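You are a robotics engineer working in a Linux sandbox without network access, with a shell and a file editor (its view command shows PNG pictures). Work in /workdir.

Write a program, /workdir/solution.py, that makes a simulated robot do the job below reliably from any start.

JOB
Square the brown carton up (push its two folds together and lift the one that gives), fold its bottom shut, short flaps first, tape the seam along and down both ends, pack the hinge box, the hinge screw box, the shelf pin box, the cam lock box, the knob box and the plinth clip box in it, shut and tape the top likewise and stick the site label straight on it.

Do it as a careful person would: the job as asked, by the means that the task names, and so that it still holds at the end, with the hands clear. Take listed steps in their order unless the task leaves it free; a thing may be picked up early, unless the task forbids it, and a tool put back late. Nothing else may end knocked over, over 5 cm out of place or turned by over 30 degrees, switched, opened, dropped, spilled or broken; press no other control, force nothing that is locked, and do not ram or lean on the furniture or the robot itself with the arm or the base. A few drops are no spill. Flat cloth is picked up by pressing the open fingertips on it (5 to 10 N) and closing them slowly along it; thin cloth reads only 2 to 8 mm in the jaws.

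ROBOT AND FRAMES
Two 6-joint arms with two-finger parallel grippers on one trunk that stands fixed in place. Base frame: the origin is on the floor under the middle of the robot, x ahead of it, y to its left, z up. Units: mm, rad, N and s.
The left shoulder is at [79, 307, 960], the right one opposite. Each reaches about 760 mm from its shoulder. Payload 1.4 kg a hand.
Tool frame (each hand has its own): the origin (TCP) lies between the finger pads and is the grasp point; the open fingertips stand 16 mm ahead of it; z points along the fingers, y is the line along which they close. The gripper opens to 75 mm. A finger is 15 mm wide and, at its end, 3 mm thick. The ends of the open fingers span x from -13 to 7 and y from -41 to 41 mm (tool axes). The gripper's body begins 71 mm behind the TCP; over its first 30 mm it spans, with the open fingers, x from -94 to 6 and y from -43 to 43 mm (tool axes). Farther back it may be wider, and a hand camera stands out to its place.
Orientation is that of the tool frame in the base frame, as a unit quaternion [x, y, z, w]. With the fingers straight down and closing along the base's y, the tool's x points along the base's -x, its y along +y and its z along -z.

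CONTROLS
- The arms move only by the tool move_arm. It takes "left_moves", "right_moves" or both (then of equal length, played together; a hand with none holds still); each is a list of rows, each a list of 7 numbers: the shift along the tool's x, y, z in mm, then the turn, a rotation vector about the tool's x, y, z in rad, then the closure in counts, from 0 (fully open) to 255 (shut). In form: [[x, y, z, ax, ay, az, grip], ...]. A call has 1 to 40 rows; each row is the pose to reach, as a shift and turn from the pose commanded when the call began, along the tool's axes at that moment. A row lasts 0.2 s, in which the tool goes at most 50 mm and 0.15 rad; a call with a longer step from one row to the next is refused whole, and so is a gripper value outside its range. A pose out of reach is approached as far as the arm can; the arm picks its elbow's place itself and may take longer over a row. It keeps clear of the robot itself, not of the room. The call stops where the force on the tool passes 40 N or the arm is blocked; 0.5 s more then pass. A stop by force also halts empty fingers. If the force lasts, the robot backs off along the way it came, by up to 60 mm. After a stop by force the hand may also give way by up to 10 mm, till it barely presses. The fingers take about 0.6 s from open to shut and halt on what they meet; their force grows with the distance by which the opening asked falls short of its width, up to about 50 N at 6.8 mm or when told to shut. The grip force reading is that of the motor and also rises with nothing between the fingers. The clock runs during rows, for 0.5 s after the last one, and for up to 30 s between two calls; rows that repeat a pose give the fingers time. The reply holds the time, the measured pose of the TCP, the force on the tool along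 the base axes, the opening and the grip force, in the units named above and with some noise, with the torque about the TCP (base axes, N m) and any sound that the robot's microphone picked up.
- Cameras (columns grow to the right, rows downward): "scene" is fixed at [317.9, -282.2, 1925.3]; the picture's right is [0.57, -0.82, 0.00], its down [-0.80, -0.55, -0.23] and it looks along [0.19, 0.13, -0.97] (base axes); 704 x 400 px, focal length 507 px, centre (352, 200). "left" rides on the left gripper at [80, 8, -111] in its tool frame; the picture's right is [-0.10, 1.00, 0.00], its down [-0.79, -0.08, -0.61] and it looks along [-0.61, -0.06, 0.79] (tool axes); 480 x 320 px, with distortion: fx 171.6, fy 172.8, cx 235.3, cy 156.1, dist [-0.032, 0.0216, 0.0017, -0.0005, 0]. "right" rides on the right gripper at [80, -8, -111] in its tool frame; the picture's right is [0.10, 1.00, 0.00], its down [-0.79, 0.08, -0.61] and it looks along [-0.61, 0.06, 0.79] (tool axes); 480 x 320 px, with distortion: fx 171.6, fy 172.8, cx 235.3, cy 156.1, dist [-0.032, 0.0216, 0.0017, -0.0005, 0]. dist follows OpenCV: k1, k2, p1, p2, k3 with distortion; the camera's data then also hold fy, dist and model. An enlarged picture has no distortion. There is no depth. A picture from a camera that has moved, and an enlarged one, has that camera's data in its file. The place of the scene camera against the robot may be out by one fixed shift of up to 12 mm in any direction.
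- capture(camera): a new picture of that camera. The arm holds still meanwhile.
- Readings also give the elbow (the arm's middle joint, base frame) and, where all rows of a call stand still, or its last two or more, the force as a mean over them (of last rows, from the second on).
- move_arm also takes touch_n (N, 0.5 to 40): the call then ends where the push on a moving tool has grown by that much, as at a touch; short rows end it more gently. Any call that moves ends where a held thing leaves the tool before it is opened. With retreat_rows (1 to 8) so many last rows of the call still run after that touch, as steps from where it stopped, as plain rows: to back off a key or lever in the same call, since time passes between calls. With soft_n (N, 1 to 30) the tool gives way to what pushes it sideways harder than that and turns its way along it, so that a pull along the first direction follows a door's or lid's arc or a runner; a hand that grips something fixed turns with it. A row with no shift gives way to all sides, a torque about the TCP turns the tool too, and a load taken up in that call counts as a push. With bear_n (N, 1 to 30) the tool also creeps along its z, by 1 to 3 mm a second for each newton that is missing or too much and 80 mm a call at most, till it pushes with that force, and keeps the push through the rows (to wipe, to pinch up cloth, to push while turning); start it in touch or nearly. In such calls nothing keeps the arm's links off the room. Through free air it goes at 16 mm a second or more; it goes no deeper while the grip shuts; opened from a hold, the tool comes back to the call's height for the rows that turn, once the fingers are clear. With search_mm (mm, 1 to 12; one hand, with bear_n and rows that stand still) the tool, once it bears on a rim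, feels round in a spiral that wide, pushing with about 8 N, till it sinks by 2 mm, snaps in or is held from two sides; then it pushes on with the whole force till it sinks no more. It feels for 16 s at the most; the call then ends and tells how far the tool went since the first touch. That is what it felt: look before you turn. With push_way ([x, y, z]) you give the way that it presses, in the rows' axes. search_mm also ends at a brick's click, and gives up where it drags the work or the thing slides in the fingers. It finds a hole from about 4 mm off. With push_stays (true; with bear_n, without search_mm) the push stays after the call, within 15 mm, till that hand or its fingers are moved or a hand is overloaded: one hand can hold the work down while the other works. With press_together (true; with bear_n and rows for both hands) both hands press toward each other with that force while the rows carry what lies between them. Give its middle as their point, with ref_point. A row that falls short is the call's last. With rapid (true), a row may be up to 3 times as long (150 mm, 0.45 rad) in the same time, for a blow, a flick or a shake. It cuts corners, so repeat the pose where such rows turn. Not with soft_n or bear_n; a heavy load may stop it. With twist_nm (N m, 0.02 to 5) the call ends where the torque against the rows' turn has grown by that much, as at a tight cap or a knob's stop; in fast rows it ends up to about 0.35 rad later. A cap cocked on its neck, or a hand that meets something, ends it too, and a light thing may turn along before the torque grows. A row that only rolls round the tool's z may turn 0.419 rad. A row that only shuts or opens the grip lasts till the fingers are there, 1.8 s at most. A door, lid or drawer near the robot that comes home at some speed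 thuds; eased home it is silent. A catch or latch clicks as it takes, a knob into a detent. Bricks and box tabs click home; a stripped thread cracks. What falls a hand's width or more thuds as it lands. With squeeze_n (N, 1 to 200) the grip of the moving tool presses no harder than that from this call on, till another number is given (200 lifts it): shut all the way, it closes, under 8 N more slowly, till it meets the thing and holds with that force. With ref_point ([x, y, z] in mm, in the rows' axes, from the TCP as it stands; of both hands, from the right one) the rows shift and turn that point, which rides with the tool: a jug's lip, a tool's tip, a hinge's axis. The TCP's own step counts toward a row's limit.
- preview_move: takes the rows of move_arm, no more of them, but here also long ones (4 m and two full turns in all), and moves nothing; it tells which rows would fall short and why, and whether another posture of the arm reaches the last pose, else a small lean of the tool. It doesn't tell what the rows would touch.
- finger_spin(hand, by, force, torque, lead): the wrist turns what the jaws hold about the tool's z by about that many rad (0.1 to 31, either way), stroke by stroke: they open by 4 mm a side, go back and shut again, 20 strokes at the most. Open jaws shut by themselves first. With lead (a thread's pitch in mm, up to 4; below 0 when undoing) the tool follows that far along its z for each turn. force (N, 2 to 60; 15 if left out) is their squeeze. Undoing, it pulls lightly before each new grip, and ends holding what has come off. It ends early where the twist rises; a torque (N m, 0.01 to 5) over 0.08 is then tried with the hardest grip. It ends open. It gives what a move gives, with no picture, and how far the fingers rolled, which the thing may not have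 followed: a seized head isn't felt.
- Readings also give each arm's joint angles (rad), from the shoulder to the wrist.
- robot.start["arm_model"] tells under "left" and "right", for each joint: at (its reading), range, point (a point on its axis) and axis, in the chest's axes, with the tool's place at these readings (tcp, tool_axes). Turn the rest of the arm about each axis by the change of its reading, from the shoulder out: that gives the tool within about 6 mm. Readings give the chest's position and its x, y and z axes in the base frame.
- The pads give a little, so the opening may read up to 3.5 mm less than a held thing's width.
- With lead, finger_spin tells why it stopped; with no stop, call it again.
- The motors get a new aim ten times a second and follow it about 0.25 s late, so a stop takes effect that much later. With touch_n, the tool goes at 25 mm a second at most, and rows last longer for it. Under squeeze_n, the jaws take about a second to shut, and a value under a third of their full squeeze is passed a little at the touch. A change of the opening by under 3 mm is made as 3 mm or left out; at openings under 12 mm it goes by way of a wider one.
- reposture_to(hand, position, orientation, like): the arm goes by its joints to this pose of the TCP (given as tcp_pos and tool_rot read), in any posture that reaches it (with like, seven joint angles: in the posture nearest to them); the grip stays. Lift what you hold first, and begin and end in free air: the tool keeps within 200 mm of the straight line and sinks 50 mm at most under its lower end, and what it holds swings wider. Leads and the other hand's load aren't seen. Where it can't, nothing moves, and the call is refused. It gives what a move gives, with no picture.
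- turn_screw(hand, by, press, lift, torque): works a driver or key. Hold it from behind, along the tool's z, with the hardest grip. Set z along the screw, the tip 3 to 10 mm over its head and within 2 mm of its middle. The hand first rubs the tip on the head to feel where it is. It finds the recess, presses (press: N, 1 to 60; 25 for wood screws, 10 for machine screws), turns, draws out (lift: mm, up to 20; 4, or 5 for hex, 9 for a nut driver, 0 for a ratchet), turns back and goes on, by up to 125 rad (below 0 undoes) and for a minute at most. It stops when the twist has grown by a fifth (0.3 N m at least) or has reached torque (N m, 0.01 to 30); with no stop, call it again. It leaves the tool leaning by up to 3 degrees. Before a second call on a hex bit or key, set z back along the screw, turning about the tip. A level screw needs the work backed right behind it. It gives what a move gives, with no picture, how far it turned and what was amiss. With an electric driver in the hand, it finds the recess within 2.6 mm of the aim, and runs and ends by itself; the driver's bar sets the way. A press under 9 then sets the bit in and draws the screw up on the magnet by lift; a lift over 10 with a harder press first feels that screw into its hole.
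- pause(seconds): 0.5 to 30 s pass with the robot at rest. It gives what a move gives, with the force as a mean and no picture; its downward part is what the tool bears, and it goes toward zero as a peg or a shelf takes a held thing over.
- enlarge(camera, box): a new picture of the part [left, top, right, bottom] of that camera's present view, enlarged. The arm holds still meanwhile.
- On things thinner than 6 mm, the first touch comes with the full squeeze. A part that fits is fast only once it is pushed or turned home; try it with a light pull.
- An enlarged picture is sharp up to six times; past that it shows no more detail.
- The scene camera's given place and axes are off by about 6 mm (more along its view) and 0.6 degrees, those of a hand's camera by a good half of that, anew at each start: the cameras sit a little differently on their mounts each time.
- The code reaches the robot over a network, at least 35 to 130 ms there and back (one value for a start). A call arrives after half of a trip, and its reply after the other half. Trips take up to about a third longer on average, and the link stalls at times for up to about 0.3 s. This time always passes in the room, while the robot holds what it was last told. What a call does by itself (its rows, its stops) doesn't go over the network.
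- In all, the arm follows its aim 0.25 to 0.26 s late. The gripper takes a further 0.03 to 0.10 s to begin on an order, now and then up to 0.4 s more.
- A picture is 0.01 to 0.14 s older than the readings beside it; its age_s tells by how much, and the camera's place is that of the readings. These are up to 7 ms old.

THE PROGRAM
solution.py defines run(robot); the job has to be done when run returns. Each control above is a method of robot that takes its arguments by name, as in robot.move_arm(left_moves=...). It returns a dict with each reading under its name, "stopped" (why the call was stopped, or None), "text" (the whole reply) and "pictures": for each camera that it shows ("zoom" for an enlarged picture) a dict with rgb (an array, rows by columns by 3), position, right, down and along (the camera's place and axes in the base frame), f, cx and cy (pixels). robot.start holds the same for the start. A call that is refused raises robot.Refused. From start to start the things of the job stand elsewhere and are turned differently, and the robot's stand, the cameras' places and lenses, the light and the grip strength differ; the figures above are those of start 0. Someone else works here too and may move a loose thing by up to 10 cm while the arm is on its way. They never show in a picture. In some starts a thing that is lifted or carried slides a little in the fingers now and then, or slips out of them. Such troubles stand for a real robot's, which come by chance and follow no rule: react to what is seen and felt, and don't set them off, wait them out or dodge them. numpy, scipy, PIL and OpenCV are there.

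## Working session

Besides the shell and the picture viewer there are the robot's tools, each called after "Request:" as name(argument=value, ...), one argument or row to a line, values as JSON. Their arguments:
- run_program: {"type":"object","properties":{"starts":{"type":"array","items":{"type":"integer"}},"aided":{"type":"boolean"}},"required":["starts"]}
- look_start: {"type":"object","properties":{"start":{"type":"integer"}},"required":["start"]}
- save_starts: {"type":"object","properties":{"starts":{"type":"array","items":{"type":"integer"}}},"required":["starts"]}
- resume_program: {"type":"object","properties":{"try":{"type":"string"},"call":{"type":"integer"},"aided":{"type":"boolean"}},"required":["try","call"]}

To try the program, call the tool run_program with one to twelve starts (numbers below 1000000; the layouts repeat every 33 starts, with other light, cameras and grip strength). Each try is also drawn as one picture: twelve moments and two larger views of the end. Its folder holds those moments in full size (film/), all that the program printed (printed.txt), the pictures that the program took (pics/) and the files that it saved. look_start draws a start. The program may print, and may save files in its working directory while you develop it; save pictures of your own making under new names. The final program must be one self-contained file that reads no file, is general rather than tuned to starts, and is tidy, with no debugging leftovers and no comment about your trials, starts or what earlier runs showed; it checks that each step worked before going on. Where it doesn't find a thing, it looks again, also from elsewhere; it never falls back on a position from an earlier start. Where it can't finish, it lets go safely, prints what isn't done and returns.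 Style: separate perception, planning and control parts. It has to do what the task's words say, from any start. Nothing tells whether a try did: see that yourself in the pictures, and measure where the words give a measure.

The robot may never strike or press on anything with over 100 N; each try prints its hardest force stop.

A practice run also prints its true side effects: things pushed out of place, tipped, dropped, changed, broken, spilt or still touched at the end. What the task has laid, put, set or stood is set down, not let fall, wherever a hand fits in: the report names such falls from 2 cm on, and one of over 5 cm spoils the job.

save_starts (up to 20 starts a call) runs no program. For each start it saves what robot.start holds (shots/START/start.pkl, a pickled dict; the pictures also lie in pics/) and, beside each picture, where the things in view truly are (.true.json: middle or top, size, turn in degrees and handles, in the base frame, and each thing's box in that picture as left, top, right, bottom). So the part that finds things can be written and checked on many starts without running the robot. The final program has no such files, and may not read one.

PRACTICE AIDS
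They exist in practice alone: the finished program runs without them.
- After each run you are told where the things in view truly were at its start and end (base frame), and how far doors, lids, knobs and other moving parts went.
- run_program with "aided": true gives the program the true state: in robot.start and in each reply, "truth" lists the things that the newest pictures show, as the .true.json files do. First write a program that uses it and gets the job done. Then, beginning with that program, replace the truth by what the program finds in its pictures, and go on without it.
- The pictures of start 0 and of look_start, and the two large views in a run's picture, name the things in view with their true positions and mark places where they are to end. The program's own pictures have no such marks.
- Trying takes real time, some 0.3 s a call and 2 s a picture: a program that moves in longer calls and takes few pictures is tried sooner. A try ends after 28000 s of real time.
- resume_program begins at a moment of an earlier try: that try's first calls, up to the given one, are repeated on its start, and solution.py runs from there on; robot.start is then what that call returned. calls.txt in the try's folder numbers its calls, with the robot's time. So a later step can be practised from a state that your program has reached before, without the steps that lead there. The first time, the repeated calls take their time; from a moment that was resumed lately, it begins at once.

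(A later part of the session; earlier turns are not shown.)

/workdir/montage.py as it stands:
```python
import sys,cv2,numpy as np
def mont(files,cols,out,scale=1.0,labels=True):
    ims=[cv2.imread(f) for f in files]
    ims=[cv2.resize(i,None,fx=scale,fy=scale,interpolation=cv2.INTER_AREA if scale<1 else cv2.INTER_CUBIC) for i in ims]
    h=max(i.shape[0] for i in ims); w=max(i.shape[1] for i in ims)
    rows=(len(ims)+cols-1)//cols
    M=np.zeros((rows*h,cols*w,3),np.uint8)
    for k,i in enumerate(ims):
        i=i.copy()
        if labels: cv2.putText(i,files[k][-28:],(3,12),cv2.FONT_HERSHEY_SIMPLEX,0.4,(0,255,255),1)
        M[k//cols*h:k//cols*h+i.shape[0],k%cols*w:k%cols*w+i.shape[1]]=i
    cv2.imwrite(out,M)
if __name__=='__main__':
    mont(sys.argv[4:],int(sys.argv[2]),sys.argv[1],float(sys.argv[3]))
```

```bash
cd /workdir; ls runs/079_start0/peek*; python3 montage.py /tmp/m.png 2 1.0 runs/079_start0/peek_0205.jpg runs/079_start0/peek_0260.jpg
```

```text
runs/079_start0/peek_0123.jpg
runs/079_start0/peek_0125.jpg
runs/079_start0/peek_0128.jpg
runs/079_start0/peek_0131.jpg
runs/079_start0/peek_0144.jpg
runs/079_start0/peek_0146.jpg
runs/079_start0/peek_0162.jpg
runs/079_start0/peek_0196.jpg
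runs/079_start0/peek_0205.jpg
runs/079_start0/peek_0260.jpg
runs/079_start0/peek_0274.jpg
runs/079_start0/peek_0289.jpg
runs/079_start0/peek_0304.jpg
```

View /tmp/m.png

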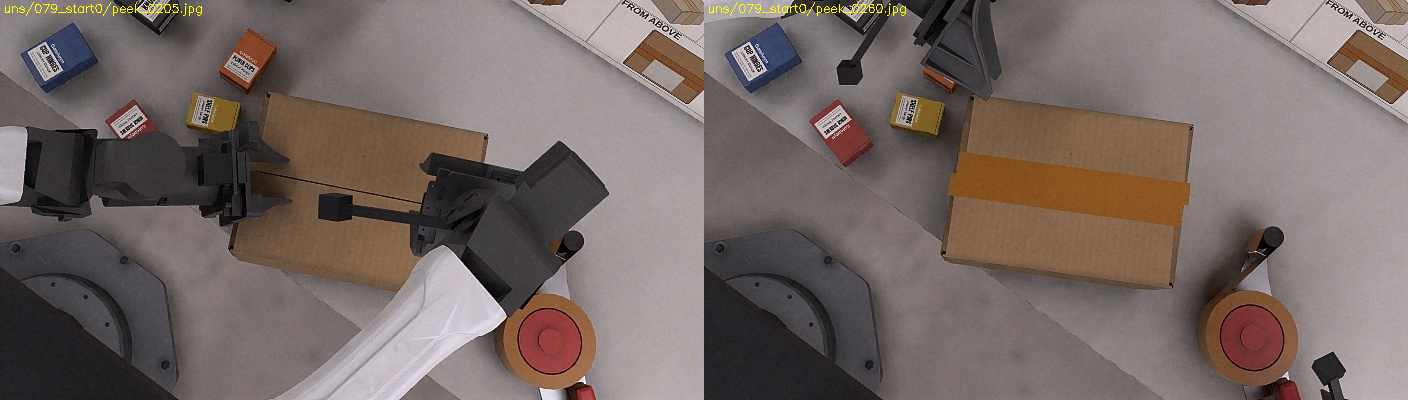

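```bash
cd /workdir; for s in 5 9 10 11; do echo "## $s"; grep -h "heard\|roller\|held" runs/079_start$s/log.txt | sed -e 's/ *!! [0-9]* heard: /*/' -e 's/ *roller (\([-0-9]*\), \([-0-9]*\), [0-9]*) arms [-0-9]* [-0-9]* \([-0-9,]*\) trim.*/(\1,\2):\3/' -e 's/ *held.*roller/H/' | tr '\n' ' ' | sed 's/(133,-44)[^ ]*/&\n/g'; echo; done; sed -n 222,232p runs/079_start0/calls.txt | cut -c1-200;  grep -n "^22[0-9]\|^23[0-3]" runs/079_start10/calls.txt | cut -c1-120 | head -3
```

```text
## 5
   !! 129 stopped in row 8 (right hand): the held thing left the tool H [-0.1  2.6 -0.9] *rip (-132,-45):0,1,1 (-132,-45):0,0,1 (-132,-33):-1,0,-6 *rip (-132,-20):-2,0,-3 *rip (-132,-8):-3,0,-2 H [-0.2  2.4  0.6] *rip (-110,12):2,-2,1 (-108,12):0,-3,0 *rip (-85,12):-3,-7,0 *rip (-55,12):-2,-2,0 *rip (-25,12):-2,-1,0 *rip (4,12):0,-1,0 (4,12):-1,-3,0 *rip (30,12):-2,-3,0 *rip (58,12):-1,-1,0 *rip (82,12):0,-1,1 *rip (100,12):0,1,0 *rip (112,12):-1,-2,0 H [0.9 1.5 7. ] *rip (133,-12):-2,-3,2 (133,-14):1,0,3 (133,-25):1,0,2 (133,-35):2,0,-2 (133,-44):1,0,0
 *snap    !! 532 stopped in row 9 (right hand): the held thing left the tool H [-2.7  2.6 -3.5] *rip (-132,-45):-1,1,1 (-132,-45):-1,0,1 *rip (-132,-33):0,0,-4 (-132,-20):1,0,-3 *rip (-132,-8):0,0,-1 H [-1.8  2.3 -2.2] *rip (-110,12):-4,1,-1 (-108,12):0,-2,0 *rip (-85,12):1,-9,0 *rip (-55,12):0,-4,0 *rip (-25,12):-1,0,0 (4,12):2,-3,0 (4,12):1,-5,0 *rip (30,12):-2,-3,0 *rip (58,12):-2,0,0 *rip (82,12):0,-2,0 *rip (100,12):-1,0,0 *rip (112,12):-1,-2,0 H [-0.7  1.3  4.6] *rip (133,-12):-2,-2,1 (133,-14):0,0,2 *rip (133,-25):1,0,0 (133,-35):1,0,-1 *rip (133,-44):-1,0,0
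 *snap 
## 9
   !! 152 stopped in row 8 (right hand): the held thing left the tool H [1.6 1.6 0.5] *rip (-132,-45):0,2,2 (-132,-45):0,0,2 (-132,-33):-1,0,-5 *rip (-132,-20):-1,0,-3 *rip (-132,-8):-2,0,-2 H [1.6 1.9 1.4] *rip (-110,12):0,-1,2 (-108,12):0,-3,0 *rip (-85,12):-2,-7,0 *rip (-55,12):-2,-4,0 *rip (-25,12):-1,-1,0 *rip (4,12):-1,-2,0 (4,12):-1,-4,0 *rip (30,12):-2,-2,0 *rip (58,12):-3,-1,0 *rip (82,12):-1,-1,0 *rip (100,12):-1,-1,0 *rip (112,12):0,-3,0 H [1.7 1.4 4.9] *rip (133,-12):-1,-3,2 (133,-14):0,-1,2 *rip (133,-25):1,0,3 (133,-35):1,0,-1 *rip (133,-44):0,0,0
 *snap    !! 411 stopped in row 6 (right hand): the held thing left the tool TROUBLE 411 stopped in row 6 (right hand): the held thing left the tool; the commanded pose is now the measured one    !! 467 stopped in row 1 (right hand): the held thing left the tool TROUBLE 467 stopped in row 1 (right hand): the held thing left the tool; the commanded pose is now the measured one TROUBLE 470 stopped in row 1 (right hand): the held thing left the tool; the commanded pose is now the measured one H [-0.1  1.8  4.5] *rip (-132,-45):3,0,4 (-132,-45):3,-1,3 *rip (-132,-33):-1,0,-5 (-132,-20):0,0,-2 *rip (-132,-8):0,0,-1 H [-0.3  1.5  3.7] *rip (-110,12):-2,1,0 (-108,12):-1,-1,0 *rip (-85,12):0,-7,0 *rip (-55,12):0,-4,0 *rip (-25,12):-1,-3,0 *rip (4,12):-1,-2,0 (4,12):-2,-3,0 *rip (30,12):-1,-3,0 *rip (58,12):-2,-2,0 *rip (82,12):-2,0,0 *rip (100,12):-1,-3,0 *rip (112,12):-1,-2,0 H [1.  1.6 9.5] *rip (133,-12):-1,-5,3 (133,-14):0,-1,2 *rip (133,-25):1,0,2 (133,-35):1,0,-1 *rip (133,-44):1,0,-1
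 *snap 
## 10
   !! 129 stopped in row 8 (right hand): the held thing left the tool H [ 1.   1.6 -9.3] *rip (-132,-45):0,3,0 (-132,-45):0,0,1 (-132,-33):-1,1,-4 *rip (-132,-20):-1,0,-3 *rip (-132,-8):-2,1,-3 H [-0.5  1.6 -0.9] *rip (-110,12):0,-3,1 (-108,12):0,-5,0 *rip (-85,12):-1,-6,0 *rip (-55,12):-1,-1,0 *rip (-25,12):0,-2,0 *rip (4,12):0,0,0 (4,12):-1,-2,0 *rip (30,12):-2,-5,0 *rip (58,12):-2,-1,0 *rip (82,12):-1,1,0 *rip (100,12):0,-1,0 *rip (112,12):0,-3,0 H [0.3 1.3 3.8] *rip (133,-12):-3,-4,2 (133,-14):0,-1,2 *rip (133,-25):1,0,3 (133,-35):3,0,0 *rip (133,-44):1,0,0
 *snap 
## 11
   !! 130 stopped in row 8 (right hand): the held thing left the tool    !! 145 stopped in row 9 (right hand): the held thing left the tool H [-0.5  2.5  8.3] *rip (-132,-45):0,3,0 (-132,-45):0,0,0 (-132,-33):-2,0,-4 *rip (-132,-20):-2,0,-3 *rip (-132,-8):-1,0,-3 H [0.2 2.5 0.6] *rip (-110,12):0,-2,2 (-108,12):0,-4,0 *rip (-85,12):0,-7,0 *rip (-55,12):-1,-2,0 *rip (-25,12):-1,-2,0 *rip (4,12):-1,0,0 (4,12):-1,-2,0 *rip (30,12):-1,-4,-1 *rip (58,12):-1,-2,0 *rip (82,12):0,0,0 *rip (100,12):-1,-1,0 *rip (112,12):-1,-2,0 H [0.2 1.8 3.3] *rip (133,-12):-1,-3,1 (133,-14):1,-1,2 *rip (133,-25):0,0,2 (133,-35):1,0,1 *rip (133,-44):1,0,0
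 *snap    !! 494 stopped in row 9 (right hand): the held thing left the tool H [-2.2  1.9  6.2] *rip (-132,-45):1,3,1 (-132,-45):1,0,0 *rip (-132,-33):-1,0,-5 (-132,-20):-1,0,-2 *rip (-132,-8):-2,0,-2 H [-2.4  2.8  4.8] *rip (-110,12):-4,0,-2 (-108,12):-1,-1,0 *rip (-85,12):0,-8,0 *rip (-55,12):0,-6,0 *rip (-25,12):0,-1,0 *rip (4,12):-1,0,0 (4,12):-3,-1,0 *rip (30,12):-1,-4,0 *rip (58,12):-2,-1,-1 *rip (82,12):0,-2,0 *rip (100,12):-1,0,0 *rip (112,12):-1,-1,0 H [-2.   2.1  8.6] *rip (133,-12):-2,-3,2 (133,-14):1,-1,2 *rip (133,-25):1,0,2 *rip (133,-35):2,0,0 (133,-44):0,0,-1
 *snap 
222 356.4 s move_arm
223 357.4 s move_arm
224 358.4 s move_arm
225 361.1 s move_arm
226 361.2 s enlarge
227 361.3 s enlarge
228 362.5 s move_arm
229 364.3 s move_arm
230 365.1 s move_arm
231 366.3 s move_arm
232 367.7 s move_arm
220:220 375.2 s move_arm
221:221 376.3 s move_arm
222:222 377.4 s move_arm
```

```bash
cd /workdir/dev; cat m_rig.py n_lookout.py
```

```text
# ======================================================================================
# Control: the robot's calls in terms of real poses in the base frame
# ======================================================================================

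class Hand:
    """What one hand was told and what it reads."""

    def __init__(self, side):
        self.side, self.arm = side, Arm(side)
        self.read = self.told = self.aim = self.gap = None
        self.opening, self.in_step = OPEN, False
        self.set_free()

    def set_free(self):
        self.thing, self.grasp, self.load, self.busy = None, None, Load(), False

    def take(self, thing, grasp):
        self.thing, self.grasp, self.load, self.busy = thing, grasp, thing.load(grasp.grasp().inv()), True

    def holds(self, thing):
        return abs(self.gap - thing.width) < 9

    def place_of_load(self, height):
        """The place at this height straight under what the hand carries."""
        pose = self.at @ self.grasp.grasp().inv()
        return Pose.flat(*pose.p[:2], height, pose.yaw)

    @property
    def at(self):
        return self.arm.real(self.read)

    def push(self, part=TIP):
        """The force that a part of the hand exerts, judged by how far the soft arm is held off its aim."""
        return self.arm.push(self.read, self.told, part, self.load)

    def shape(self):
        """Balls that cover the hand and its load, in the tool frame."""
        return np.vstack([hand_balls(self.gap), self.load.balls])

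    def balls(self):
        return arm_balls(self.arm, self.arm.joints(self.read) + self.arm.offsets, self.shape())


class Rig:
    """Turns paths of the hands into the robot's calls."""

    ROW_TIME = 0.2

    def __init__(self, robot):
        self.robot, self.heard = robot, []
        self.hands = {side: Hand(side) for side in SIDES}
        self.left, self.right = self.hands.values()
        self.note(robot.start)
        for hand in self.hands.values():
            hand.told = hand.aim = hand.read

    def note(self, reply):
        for side, hand in self.hands.items():
            hand.read = Pose(reply[side + "_tcp_pos"], Rotation.from_quat(reply[side + "_tool_rot"]).as_matrix())
            hand.gap = reply[side + "_finger_gap"]
        for sounds in re.findall("heard: (.*)", reply["text"]):
            self.heard += sounds.split(", ")
        return reply

    def move(self, speed=200.0, spin=0.6, settle=0, left=None, right=None, **options):
        """Go through waypoints, each a step, a pose or an opening."""
        paths = {hand: self._waypoints(hand, path)
                 for hand, path in ((self.left, left), (self.right, right)) if path is not None}
        rows = self._rows(paths, speed, spin)
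        for hand in rows:
            rows[hand] += rows[hand][-1:] * settle
            allowed = min(-0.03, hand.arm.room(hand.aim) - 0.01)
            if any(hand.arm.room(pose) < max(allowed, -0.5) for pose, _ in rows[hand]):
                raise Trouble(f"the {hand.side} hand cannot reach that far")
        while any(rows.values()):
            count = min(self._rows_in_one_call(hand, rows[hand]) for hand in rows)
            done = self._play({hand: rows[hand][:count] for hand in rows}, options)
            rows = {hand: rows[hand][done:] for hand in rows}

    @staticmethod
    def _waypoints(hand, path):
        points = [(hand.aim, hand.opening)]
        for goal in path if isinstance(path, list) else [path]:
            aim, opening = points[-1]
            if isinstance(goal, (Pose, Step)):
                step = Step(goal) if isinstance(goal, Pose) else goal
                aim, goal = hand.arm.aim(step, hand.load), step.opening
            points.append((aim, opening if goal is None else goal))
        return points

    def _rows(self, paths, speed, spin):
        """Cut the hands' paths into rows of equal time, keeping the hands in step."""
        count = max(map(len, paths.values()))
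        paths = {hand: path + path[-1:] * (count - len(path)) for hand, path in paths.items()}
        times = [0.0]
        for k in range(1, count):
            gaps = np.array([path[k - 1][0].gap(path[k][0]) for path in paths.values()])
            needed = (gaps / (speed, spin)).max() / self.ROW_TIME
            times.append(times[-1] + (needed if needed > 1e-6 else 1.0))
        rows = {hand: [] for hand in paths}
        for place in np.interp(np.linspace(0, times[-1], math.ceil(times[-1]) + 1)[1:], times, range(count)):
            k = max(1, math.ceil(place - 1e-9))
            for hand, path in paths.items():
                rows[hand].append((path[k - 1][0].toward(path[k][0], place - k + 1), path[k][1]))
        return rows

    @staticmethod
    def _rows_in_one_call(hand, rows):
        for count, (pose, _) in enumerate(rows[:40]):
            if hand.aim.gap(pose)[1] > 2.0:
                return count
        return min(40, len(rows))

    def _play(self, rows, options):
        """One call; returns the number of rows that it did."""
        told = {hand: [hand.arm.reading(pose) for pose, _ in steps] for hand, steps in rows.items()}
        moves = {}
        for hand, steps in rows.items():
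            shifts = [hand.told.inv() @ pose for pose in told[hand]]
            moves[hand.side + "_moves"] = [[*shift.p.tolist(), *rotvec(shift.R).tolist(), self._closure(opening)]
                                           for shift, (_, opening) in zip(shifts, steps)]
        try:
            reply = self.note(self.robot.move_arm(**moves, **options))
        except self.robot.Refused as refusal:
            raise Trouble(f"a move was refused: {refusal}") from refusal
        news = " ".join(line for line in reply["text"].split("\n") if re.search("^stopped in|out of reach", line))
        last_row = re.search(r"row (\d+)", news)
        done = min(int(last_row[1]) if last_row else math.inf, *map(len, rows.values()))
        for hand, steps in rows.items():
            (hand.aim, hand.opening), hand.told = steps[done - 1], told[hand][done - 1]
        if reply["stopped"] or news:
            stopped = [self.hands[side] for side in re.findall("(left|right) hand", news)] or rows
            for hand in stopped:
                hand.told, hand.aim, hand.in_step = hand.read, hand.at, False
            if "left the tool" not in news or any(hand.load.weight for hand in stopped):
                raise Trouble(news or reply["stopped"])
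        return done

    @staticmethod
    def _closure(opening):
        return round(255 * (1 - min(max(opening / OPEN, 0), 1)))

    def travel(self, hand, step, blocks, speed=220.0):
        """Go through free air to a step, round the blocks and the other arm."""
        opening = hand.opening if step.opening is None else step.opening
        shape = hand.shape() if opening == hand.opening else np.vstack([hand.shape(), hand_balls(opening)])
        obstacles = Obstacles(blocks, self.hands[other(hand.side)].balls())
        way = plan_way(hand.arm, hand.at, step.pose, shape, obstacles, 25.0)
        if way is None:
            raise Trouble(f"there is no free way for the {hand.side} hand")
        self.move(speed, **{hand.side: [Step(pose, opening) for pose in way]})
        self.get_in_step(hand)

    def stop_pushing(self, hands):
        if hands:
            with contextlib.suppress(Trouble):
                self.move(**{hand.side: hand.at for hand in hands})

    def let_go(self, hand):
        """Open the fingers if they hold something, and back off along them."""
        hand.set_free()
        opening = min(hand.gap + 20, OPEN) if hand.gap > hand.opening + 0.3 else hand.opening
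        ways = [hand.at.stepped(-EZ * back).moved(EZ * up) for back, up in ((55, 15), (55, 0), (25, 0), (0, 25))]
        with contextlib.suppress(Trouble):
            way = next((way for way in ways if hand.arm.room(way) > 0.02), hand.at)
            self.move(100, **{hand.side: [opening, opening, way]})

    def get_in_step(self, hand):
        """After a stop the robot's own aim is only roughly known; a move by the joints sets it anew."""
        if not hand.in_step:
            with contextlib.suppress(self.robot.Refused):
                self.note(self.robot.reposture_to(hand=hand.side, position=hand.told.p.tolist(),
                                                  orientation=Rotation.from_matrix(hand.told.R).as_quat().tolist()))
                hand.in_step = True


# ======================================================================================
# Control: looking
# ======================================================================================

class Lookout:
    """Takes the pictures and keeps the world up to date with them."""

    ASIDE = {"left": (75, -15, 115, 65, 0, 0), "right": (-100, -15, 115, 65, 0, 0)}
    SURVEY_POSTURES = {
        "left": ((-5, 10, 100, 10, -45, 105), (-60, 0, 145, 15, 50, 100), (-10, -10, 90, 75, 0, 15),
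                 (-30, 10, 70, 80, -20, -15), (-35, -10, 100, 55, -20, -55), (-50, 10, 105, 15, 5, -100),
                 (-15, 10, 130, -15, -50, -95), (20, 0, 120, 80, -50, -105)),
        "right": ((-70, 10, 115, 55, 60, 95), (-25, -10, 145, 65, 65, 85), (-5, 10, 135, -30, 70, 100),
                  (55, -10, 130, 20, -15, 65), (15, 10, 100, 45, 0, -10), (75, -5, 145, 75, -65, -55),
                  (55, 10, 90, 70, -20, -105), (-5, -5, 125, -15, 60, -85))}
    ANY_YAW, SLIGHT_YAW = np.arange(0, 180, 15) * DEG, np.arange(-48, 49, 8) * DEG

    def __init__(self, rig, world):
        self.rig, self.world, self.drift, self.whites = rig, world, Pose(), {}
        self.wide = {camera: View(picture, camera) for camera, picture in rig.robot.start["pictures"].items()}
        self.seats = {side: hand.read.inv() @ self.wide[side].told for side, hand in rig.hands.items()}

    def whole(self, camera):
        """The camera's whole view as it is placed now, without a new picture."""
        wide = self.wide[camera]
        wide.pose = self.rig.hands[camera].at @ self.seats[camera] if camera in SIDES else self.drift @ wide.told
        return wide

    def view(self, camera, points=None):
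        """A new picture of the part of a camera's view that holds these points."""
        wide, hand = self.whole(camera), self.rig.hands.get(camera)
        box = (0, 0, *wide.size) if points is None else wide.box_round(points)
        reply = self.rig.robot.enlarge(camera=camera, box=[int(value) for value in box])
        view = View(reply["pictures"]["zoom"], camera, hand and hand.read)
        view.pose = hand.arm.camera(hand.read, view.told)[0] if hand else self.drift @ view.told
        view.white = self.whites.get(camera, view.white)
        for each in self.rig.hands.values():
            parts = arm_parts(each.arm, each.arm.joints(each.read) + each.arm.offsets, each.at, each.gap)
            view.hide(parts[:3] if each is hand else parts + [placed(each.at, each.load.balls)])
        return view

    def region(self, centre, half, height):
        return cuboid((-half[0], -half[1], 0), (*half, height)) + centre

    def step_aside(self, hand):
        self.rig.travel(hand, Step(hand.arm.chain(vec(*self.ASIDE[hand.side]) * DEG)[1]), self.world.blocks())

    def shows(self, camera, point):
        wide = self.whole(camera)
        return (wide.pose.inv() @ point)[2] > 60 and np.all(np.abs(wide.project(point) / wide.size - 0.5) < 0.5)

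    def views_of(self, thing, corners, reach):
        """New pictures round a thing's corners from each camera that has them in view and doesn't carry it."""
        points = cuboid(corners.min(0) - (reach, reach, 0), corners.max(0) + (reach, reach, 0))
        carriers = [side for side, hand in self.rig.hands.items() if hand.thing and hand.thing.name == thing.name]
        views = [self.view(camera, points) for camera in self.wide
                 if camera not in carriers and self.shows(camera, points.mean(0))]
        on_table = thing.loose and thing is not self.world.carton
        return [self.screened(view, points.mean(0)) for view in views] if on_table else views

    def screened(self, view, point):
        """The view, with those of the carton's panels marked that stand before a point."""
        for screen in self.world.carton.screens(view.pose.p, point):
            fill_hull(view.hidden, view.project(screen))
        return view

    def find(self, thing):
        """Locate a thing anew: where it was, then farther round, then with the hands looking from elsewhere.

        If it may also be in other states, the one that matches best is taken. A surprise needs a better match.
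        """
        for stage, needed in enumerate(((0.6, 0.72), (thing.enough, 0.72), (thing.enough, 0.6), (thing.enough,) * 2)):
            states = [state.supposed() for state in (thing, *thing.other_states)]
            corners = np.vstack([state.corners() for state in states])
            for hand in self.rig.hands.values():
                if stage > 1 and not hand.busy:
                    self.watch(hand, corners.mean(0), distance=110 + 90 * stage)
            reach, turns = (140, thing.turns) if stage else (25, vec(0, -6, 6) * DEG)
            views = self.views_of(thing, corners, reach + 5)
            fits = {state: fit for state in states
                    if views and (fit := state.locate(views, state.place.p, (reach, reach), state.place.yaw + turns))}
            best = max(fits, key=lambda state: fits[state].agreement + 0.03 * (state is states[0]), default=None)
            surprise = best is not states[0] or thing.place.gap(best.place)[0] > 30
            if best and fits[best].agreement > needed[int(surprise)] and fits[best].spread[:2].max() < 2.0:
                vars(thing).update(vars(best), other_states=())
                return
        raise Trouble(f"the {thing.name} is not to be seen")

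    def hold_on_gun(self, grasp):
        """The right hand's grasp of the gun: this one, unless the gun is seen to have slid in the fingers."""
        tool = self.rig.right.at
        views = self.view("right"), self.view("scene", tool @ grasp.inv() @ cuboid((-200, -70, -20), (-60, 30, 80)))
        if SAVE: open(f'held_{self.rig.robot.n:04d}.pkl', 'wb').write(dumps((views, tool, grasp)))  # dev
        held = Gun.held(views, tool, grasp)
        return held if math.dist(held.inv() @ Gun.ROLLER, grasp.inv() @ Gun.ROLLER) > 7 else grasp

    def watch(self, hand, point, taken=np.zeros((0, 4)), **given):
        """Take a hand to where its camera sees a point, clear of the balls that are taken; False if there is no room."""
        glance, blocks = Glance(Pose(point), side=hand.side, camera=self.seats[hand.side], **given), self.world.blocks()
        taken = np.vstack([taken, self.rig.hands[other(hand.side)].balls()]) + (0, 0, 0, 35)
        glance = glance.suited({hand.side: hand.arm}, Obstacles(blocks, taken))
        if glance.ease > 0.2:
            self.rig.travel(hand, Step(glance.outline()[0].pose), blocks)
        return glance.ease > 0.2

    def give_way(self, hand, point, taken):
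        """Take an idle hand out of the room that the other arm needs, if possible to where it sees a point."""
        if Obstacles(self.world.STAND[1:2], taken).gaps(hand.balls()).min() < 35 and not self.watch(hand, point, taken):
            self.step_aside(hand)

    def boxes_moved(self):
        """Look from above whether the loose boxes are still where they were, and find those that are not."""
        boxes = self.world.loose_boxes()
        view = boxes and self.view("scene", np.vstack([box.corners() + shift for box in boxes for shift in (-20, 20)]))
        moved = [box for box in boxes if box.missing_from(self.screened(view, box.place.p))]
        for box in moved:
            self.find(box)
        return bool(moved)

    def searches(self):
        """For each thing, the middle and half size of the part of the table to search, and its yaws."""
        world, z = self.world, self.world.height
        searches = {box: (vec(480, 140, z), (290, 300), self.ANY_YAW) for box in world.boxes}
        searches[world.carton] = (vec(460, -280, z), (200, 220), self.SLIGHT_YAW)
        searches[world.gun] = (vec(500, -610, z), (220, 200), self.SLIGHT_YAW)
        searches[world.label] = (vec(620, 60, z), (180, 220), self.SLIGHT_YAW)
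        searches[world.card] = (vec(700, -220, z), (250, 250), self.SLIGHT_YAW / 2)
        return searches

    def survey(self):
        """Look at the table from above and from both hands, calibrate, and locate everything."""
        rig, world = self.rig, self.world
        for hand in (rig.right, rig.left):
            self.step_aside(hand)
        self.whites["scene"] = table_colour([self.view("scene")], world.height)
        overviews = [self.view("scene", self.region((x, y, world.height), half, 60))
                     for x, y, half in ((480, 140, (270, 270)), (480, -400, (280, 370)), (740, -220, (260, 400)))]
        close = {side: self.tour(hand) for side, hand in rig.hands.items()}
        self.make_out(overviews + close["left"] + close["right"])
        for hand in rig.hands.values():
            hand.aim = hand.arm.real(hand.told)
        world.surveyed = True

    def tour(self, hand):
        """Pictures of the table from a hand in a round of postures."""
        views = []
        for posture in self.SURVEY_POSTURES[hand.side]:
            self.rig.travel(hand, Step(hand.arm.chain(vec(*posture) * DEG)[1]), self.world.blocks())
            self.rig.note(self.rig.robot.pause(seconds=0.5))
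            views.append(self.view(hand.side))
        self.step_aside(hand)
        self.whites[hand.side] = table_colour(views, self.world.height)
        for view in views:
            view.white = self.whites[hand.side]
        return views

    def make_out(self, views):
        """Calibrate on the plainest things, find the others, and calibrate again on all of them."""
        world, searches = self.world, self.searches()
        arms = {side: hand.arm for side, hand in self.rig.hands.items()}
        *bright_boxes, dark_box = sorted(world.boxes, key=lambda box: "black" in box.colours)
        plainest = [thing for thing in (world.carton, *bright_boxes) if thing.spot(views, *searches[thing])]
        first = Calibration(arms, views, plainest)
        first.solve((75, 20))
        world.height = first.height
        for thing in (world.carton, world.gun, world.label, *world.boxes):
            if thing is dark_box:
                dark_box.lookalikes = [world.label.place @ cuboid(*Label.FEEDER)]
            if not thing.spot(views, *self.searches()[thing]):
                raise Trouble(f"the {thing.name} is nowhere to be seen")
        final = Calibration(arms, views, [world.carton, world.gun, world.label, *world.boxes], first)
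        if min(final.solve((25,)).values()) < 5:
            raise Trouble("the cameras do not agree on what lies on the table")
        self.drift, world.height = final.drift, final.height
        world.card.spot(views, *self.searches()[world.card])
        world.edge = table_edge(views, world.height, world.things())
```

```bash
cd /workdir; sed -n '/checkpoint 13/,$p' runs/079_start10/log.txt | grep -v "truth\|off \|down\|lifted" | cut -c1-200; grep "knob" runs/079_start10/log.txt | head -5;  grep "knob" runs/079_start{1,9,11}/log.txt | cut -c1-200
```

```text
== checkpoint 13 call 324 t526 -> pack
plan BoxGrasp(55 20 0 0) 1.00
[330]  saw hinge box by srl [0.51, 1.0, 1.0, 1.0] at 402,76/97 moved -1,0/-0.4
[330]  saw hinge box by srl [0.4, 0.25, 0.28, 0.27] at 402,47/103 moved -1,-28/5.3
plan Stow(0) 1.00
[337]  saw carton by sl [0.21, 0.98, 0.98, 0.99] at 433,-307/24 moved 0,1/0.5 spread 93 flaps 1,-2,1,-1
   missing True slot 434,-385,748 -66 ([443.0, -374.0, 765.0], 25.0, 0)
plan BoxGrasp(55 12 0 0) 1.00
[345]  saw hinge screw box by srl [0.47, 1.0, 1.0, 1.0] at 375,-15/-2 moved -2,-1/-0.1
[345]  saw hinge screw box by srl [0.41, 0.33, 0.32, 0.35] at 376,-13/16 moved -1,1/18.2
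TROUBLE 348 the fingers did not close on the hinge screw box as they should
plan BoxGrasp(55 12 0 0) 0.92
[357]  saw hinge screw box by srl [-0.05] FAILED
[357]  saw hinge screw box by srl [-0.13] FAILED
[360]  saw hinge screw box by srl [0.44, 0.79, 0.79, 0.8] at 394,48/-2 moved 18,63/-0.0
[360]  saw hinge screw box by srl [0.36, 0.41, 0.44, 0.31] at 393,58/-1 moved 18,73/1.7
TROUBLE 360 the hinge screw box is not where it was
plan BoxGrasp(55 20 0 0) 1.00
[369]  saw hinge screw box by srl [0.48, 0.79, 0.79, 0.79] at 393,49/-0 moved -1,1/2.0
[369]  saw hinge screw box by srl [0.39, 0.52, 0.53, 0.53] at 392,58/2 moved -2,10/4.7
plan Stow(0) 1.00
[375]  saw carton by sl [0.21, 0.99, 0.99, 0.99] at 432,-307/24 moved 0,0/0.0 spread 93 flaps 2,-2,1,-1
   missing False slot 488,-365,748 -66 ([505.0, -356.0, 763.0], -154.0, 0)
plan BoxGrasp(84 20 0 0) 1.00
[383]  saw shelf pin box by srl [0.58, 0.96, 0.98, 0.96] at 337,-85/37 moved -1,0/-0.5
[383]  saw shelf pin box by srl [0.45, 0.41, 0.43, 0.46] at 334,-79/39 moved -4,6/2.0
plan Stow(0) 1.00
[390]  saw carton by srl [0.29, 0.99, 0.99, 0.99] at 430,-308/23 moved -2,-1/-0.6 spread 93 flaps 2,-2,2,-2
   missing False slot 406,-317,748 -67 ([417.0, -307.0, 760.0], -156.0, 3)
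plan BoxGrasp(72 20 0 0) 1.00
[397]  saw cam lock box by sl [0.55, 1.0, 1.0, 1.0] at 512,89/148 moved -1,-1/-0.6
[397]  saw cam lock box by sl [0.43, 0.49, 0.32, 0.49] at 515,95/147 moved 2,5/-2.0
[405]  saw cam lock box by sl [0.5, 1.0, 1.0, 1.0] at 361,-2/-0 moved 1,-2/-0.2
[405]  saw cam lock box by sl [0.42, 0.48, 0.48, 0.55] at 361,-7/2 moved 1,-7/1.8
plan BoxGrasp(84 20 0 0) 1.00
[410]  saw cam lock box by srl [0.49, 1.0, 1.0, 1.0] at 362,-1/0 moved 0,2/0.4
[410]  saw cam lock box by srl [0.42, 0.49, 0.49, 0.49] at 361,9/1 moved 0,11/1.6
plan Stow(0) 1.00
[417]  saw carton by srl [0.27, 0.99, 0.98, 0.99] at 431,-308/24 moved 1,0/0.4 spread 93 flaps 1,-2,2,-1
   missing False slot 458,-297,748 -66 ([469.0, -289.0, 763.0], -156.0, 3)
plan BoxGrasp(72 20 0 0) 1.00
[424]  saw knob box by sl [0.21, 0.42, 0.32, 0.32] at 495,-17/-6 moved 5,-2/-3.0
[424]  saw knob box by sl [0.2, 0.23, 0.27, 0.21, np.float64(3.4)] at 518,-21/-20 moved 29,-7/-17.2
[426]  saw knob box by sl [0.41, 0.45, 0.44, 0.24] at 502,-30/84 moved 12,-15/87.0
[426]  saw knob box by sl [0.39, 0.35, 0.36, 0.24] at 494,-31/38 moved 4,-16/40.9
[432]  saw knob box by srl [0.36, 0.21, 0.37, 0.37] at 489,-30/26 moved -1,-15/28.6
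[432]  saw knob box by srl [0.37, 0.22, 0.35, 0.23] at 488,-35/25 moved -1,-20/27.8
[437]  saw knob box by srl [0.44, 0.52, 0.61, 0.48] at 487,-15/-4 moved -2,0/-0.7
[437]  saw knob box by srl [0.44, 0.44, 0.45, 0.5] at 487,-12/-3 moved -3,3/-0.5
TROUBLE 437 the knob box is not where it was
plan BoxGrasp(72 20 0 0) 1.00
[447]  saw knob box by srl [0.25, 0.37, 0.42, 0.41] at 497,-16/-5 moved 10,-2/-1.6
[447]  saw knob box by srl [0.21, 0.24, 0.23, 0.26] at 484,-39/-18 moved -3,-24/-14.2
[450]  saw knob box by srl [0.39, 0.17, 0.35, 0.27] at 503,-30/86 moved 15,-16/89.3
[450]  saw knob box by srl [0.36, 0.34, 0.21, 0.3] at 490,-31/36 moved 3,-16/39.9
[455]  saw knob box by srl [0.29, 0.19, 0.25, 0.22] at 498,-29/72 moved 10,-15/75.9
[455]  saw knob box by srl [0.32, 0.21, 0.22, 0.2] at 500,-29/72 moved 13,-15/75.1
[460]  saw knob box by srl [0.44, 0.49, 0.51, 0.6] at 487,-14/-3 moved 0,0/0.2
[460]  saw knob box by srl [0.44, 0.45, 0.44, 0.42] at 503,-31/-97 moved 15,-16/-93.0
TROUBLE 460 the knob box is not where it was
plan BoxGrasp(72 20 0 0) 1.00
[470]  saw knob box by srl [0.33, 0.33, 0.3, 0.34] at 486,-38/2 moved -2,-24/5.2
[470]  saw knob box by srl [0.32, 0.29, 0.32, 0.26] at 487,-36/29 moved 0,-21/32.0
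[473]  saw knob box by srl [0.38, 0.25, 0.36, 0.21] at 502,-30/86 moved 15,-16/88.9
[473]  saw knob box by srl [0.36, 0.3, 0.33, 0.27] at 489,-31/33 moved 2,-16/36.1
[478]  saw knob box by srl [0.32, 0.27, 0.21, 0.2] at 498,-29/75 moved 11,-14/78.8
[478]  saw knob box by srl [0.35, 0.22, 0.21, 0.21] at 503,-28/41 moved 16,-13/44.8
[483]  saw knob box by srl [0.41, 0.39, 0.39, 0.23] at 498,-29/-103 moved 10,-14/-100.0
[483]  saw knob box by srl [0.43, 0.27, 0.26, 0.33] at 504,-31/-97 moved 16,-16/-93.5
TROUBLE 483 the knob box is not to be seen
plan BoxGrasp(72 20 0 0) 1.00
[493]  saw knob box by srl [0.26, 0.37, 0.42, 0.42] at 497,-17/-6 moved 10,-3/-2.4
[493]  saw knob box by srl [0.21, 0.2, 0.33, 0.25] at 486,-30/18 moved -1,-15/20.9
[496]  saw knob box by srl [0.4, 0.19, 0.21, 0.25] at 500,-33/70 moved 13,-19/73.4
[496]  saw knob box by srl [0.37, 0.28, 0.25, 0.25] at 492,-31/39 moved 5,-17/42.6
[501]  saw knob box by srl [0.29, 0.23, 0.16, 0.21] at 498,-28/74 moved 10,-14/76.9
[501]  saw knob box by srl [0.32, 0.24, 0.2, 0.22] at 502,-27/42 moved 15,-13/45.2
[506]  saw knob box by srl [0.44, 0.73, 0.51, 0.51] at 487,-15/-3 moved 0,0/0.2
[506]  saw knob box by srl [0.43, 0.47, 0.46, 0.56] at 486,-11/-3 moved -1,3/0.0
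TROUBLE 506 the knob box is not where it was
TROUBLE 510 the knob box is not where it was
GAVE UP 514 the knob box is not where it was
[277]  saw knob box by s [0.05, 1.0, 0.8] at 490,-15/-3 moved 3,1/-0.4
[277]  saw knob box by s [0.05, 0.67, np.float64(2.1)] at 517,-13/-3 moved 30,2/-0.5
[289]  saw knob box by sl [0.37, 0.35, 0.36, 0.35] at 488,-12/-4 moved -2,3/-0.9
[289]  saw knob box by sl [0.35, 0.26, 0.26, 0.51] at 486,-53/5 moved -4,-38/8.0
[291]  saw knob box by sl [0.41, 0.29, 0.29, 0.24] at 503,-4/-91 moved 14,11/-88.1
runs/079_start1/log.txt:[94]  saw knob box by srl [0.44, 0.74, 0.74, 0.76] at 427,191/169 moved -1,0/0.3
runs/079_start1/log.txt:[94]  saw knob box by srl [0.38, 0.46, 0.47, 0.46] at 428,195/168 moved 0,4/-0.8
runs/079_start9/log.txt:[300]  saw knob box by s [0.45, 0.35, 0.41, 0.34] at 378,15/143 moved -6,-18/-22.9
runs/079_start9/log.txt:[300]  saw knob box by s [0.41, 0.39, 0.37, 0.42] at 375,11/140 moved -9,-21/-26.1
runs/079_start9/log.txt:[301]  saw knob box by s [0.46, 0.3, 0.33, 0.36, np.float64(1.8)] at 377,15/143 moved -7,-18/-23.2
runs/079_start9/log.txt:[301]  saw knob box by s [0.43, 0.38, 0.23, 0.35, np.float64(1.6)] at 376,12/143 moved -8,-21/-22.8
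runs/079_start9/log.txt:[307]  saw knob box by srl [0.43, 0.33, 0.3, 0.67] at 384,34/172 moved 0,1/5.9
runs/079_start9/log.txt:[307]  saw knob box by srl [0.43, 0.33, 0.34, 0.34] at 397,18/69 moved 13,-14/-97.1
runs/079_start9/log.txt:[321]  saw knob box by sl [0.38, 0.58, 0.57, 0.58] at 385,34/168 moved 1,0/-3.6
runs/079_start9/log.txt:[321]  saw knob box by sl [0.35, 0.51, 0.53, 0.52] at 384,31/179 moved -1,-3/7.4
runs/079_start9/log.txt:[323]  saw knob box by sl [0.43, 0.24, 0.21, 0.3] at 394,19/-116 moved 10,-15/-288.1
runs/079_start9/log.txt:[323]  saw knob box by sl [0.41, 0.21, 0.31, 0.19] at 396,20/-112 moved 11,-14/-284.2
runs/079_start9/log.txt:[329]  saw knob box by srl [0.42, 0.31, 0.3, 0.37] at 384,31/-166 moved 0,-3/-337.8
runs/079_start9/log.txt:[329]  saw knob box by srl [0.43, 0.34, 0.3, 0.33] at 396,17/-110 moved 11,-17/-282.3
runs/079_start9/log.txt:[334]  saw knob box by srl [0.42, 0.86, 0.87, 0.83] at 385,33/168 moved 0,-1/-4.5
runs/079_start9/log.txt:[334]  saw knob box by srl [0.39, 0.57, 0.57, 0.39] at 380,26/165 moved -4,-8/-7.0
runs/079_start9/log.txt:[349]  saw knob box by srl [0.41, 0.54, 0.54, 0.54] at 385,36/167 moved 0,3/-0.8
runs/079_start9/log.txt:[349]  saw knob box by srl [0.38, 0.47, 0.48, 0.48] at 385,39/170 moved 0,6/2.4
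runs/079_start9/log.txt:[352]  saw knob box by srl [0.41, 0.38, 0.34, 0.63] at 385,32/174 moved 1,-1/6.2
runs/079_start9/log.txt:[352]  saw knob box by srl [0.39, 0.27, 0.15, 0.26] at 384,36/-157 moved 0,3/-324.4
runs/079_start9/log.txt:[523]  saw knob box by srl [0.32, 0.27, 0.27, 0.27] at 365,1/167 moved -20,-30/-6.4
runs/079_start9/log.txt:[523]  saw knob box by srl [0.32, 0.24, 0.24, 0.24] at 369,5/167 moved -16,-27/-7.0
runs/079_start9/log.txt:[526]  saw knob box by srl [0.44, 0.95, 0.96, 0.95] at 323,-1/164 moved -62,-33/-10.2
runs/079_start9/log.txt:[526]  saw knob box by srl [0.42, 0.46, 0.32, 0.48] at 324,3/163 moved -62,-29/-10.5
runs/079_start9/log.txt:TROUBLE 526 the knob box is not where it was
runs/079_start9/log.txt:[535]  saw knob box by srl [0.42, 0.96, 0.96, 0.96] at 323,-1/164 moved 0,0/0.5
runs/079_start9/log.txt:[535]  saw knob box by srl [0.37, 0.43, 0.33, 0.4] at 321,-2/169 moved -2,-1/5.6
runs/079_start11/log.txt:[379]  saw knob box by sl [0.16, 0.42, 0.42, 0.42] at 506,367/90 moved 0,35/0.6
runs/079_start11/log.txt:[379]  saw knob box by sl [0.12, 0.46, 0.29, 0.32] at 505,330/86 moved -1,-2/-3.7
runs/079_start11/log.txt:[381]  saw knob box by sl [0.26, 0.14, 0.2, 0.17, np.float64(2.0)] at 479,437/50 moved -27,105/-39.5
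runs/079_start11/log.txt:[381]  saw knob box by sl [0.24, 0.22, 0.22, 0.17, np.float64(1.8)] at 481,434/53 moved -25,102/-36.7
runs/079_start11/log.txt:[388]  saw knob box by srl [0.26, 0.73, 0.74, 0.75] at 506,334/90 moved 0,2/0.8
runs/079_start11/log.txt:[388]  saw knob box by srl [0.26, 0.44, 0.23, 0.24] at 502,338/89 moved -4,6/-0.8
runs/079_start11/log.txt:TROUBLE 388 the knob box is not where it was
runs/079_start11/log.txt:[399]  saw knob box by srl [0.32, 0.96, 0.96, 0.96] at 507,330/90 moved 1,-4/0.0
runs/079_start11/log.txt:[399]  saw knob box by srl [0.26, 0.47, 0.46, 0.5] at 504,328/90 moved -2,-6/-0.3
runs/079_start11/log.txt:[408]  saw knob box by srl [0.44, 0.8, 0.8, 0.8] at 331,-30/-0 moved 1,0/-0.3
runs/079_start11/log.txt:[408]  saw knob box by srl [0.38, 0.6, 0.6, 0.6] at 329,-34/0 moved -1,-4/0.0
runs/079_start11/log.txt:[413]  saw knob box by srl [0.46, 1.0, 1.0, 1.0] at 330,-28/1 moved -1,2/1.0
runs/079_start11/log.txt:[413]  saw knob box by srl [0.41, 0.67, 0.67, 0.67] at 329,-24/1 moved -2,6/0.9
```

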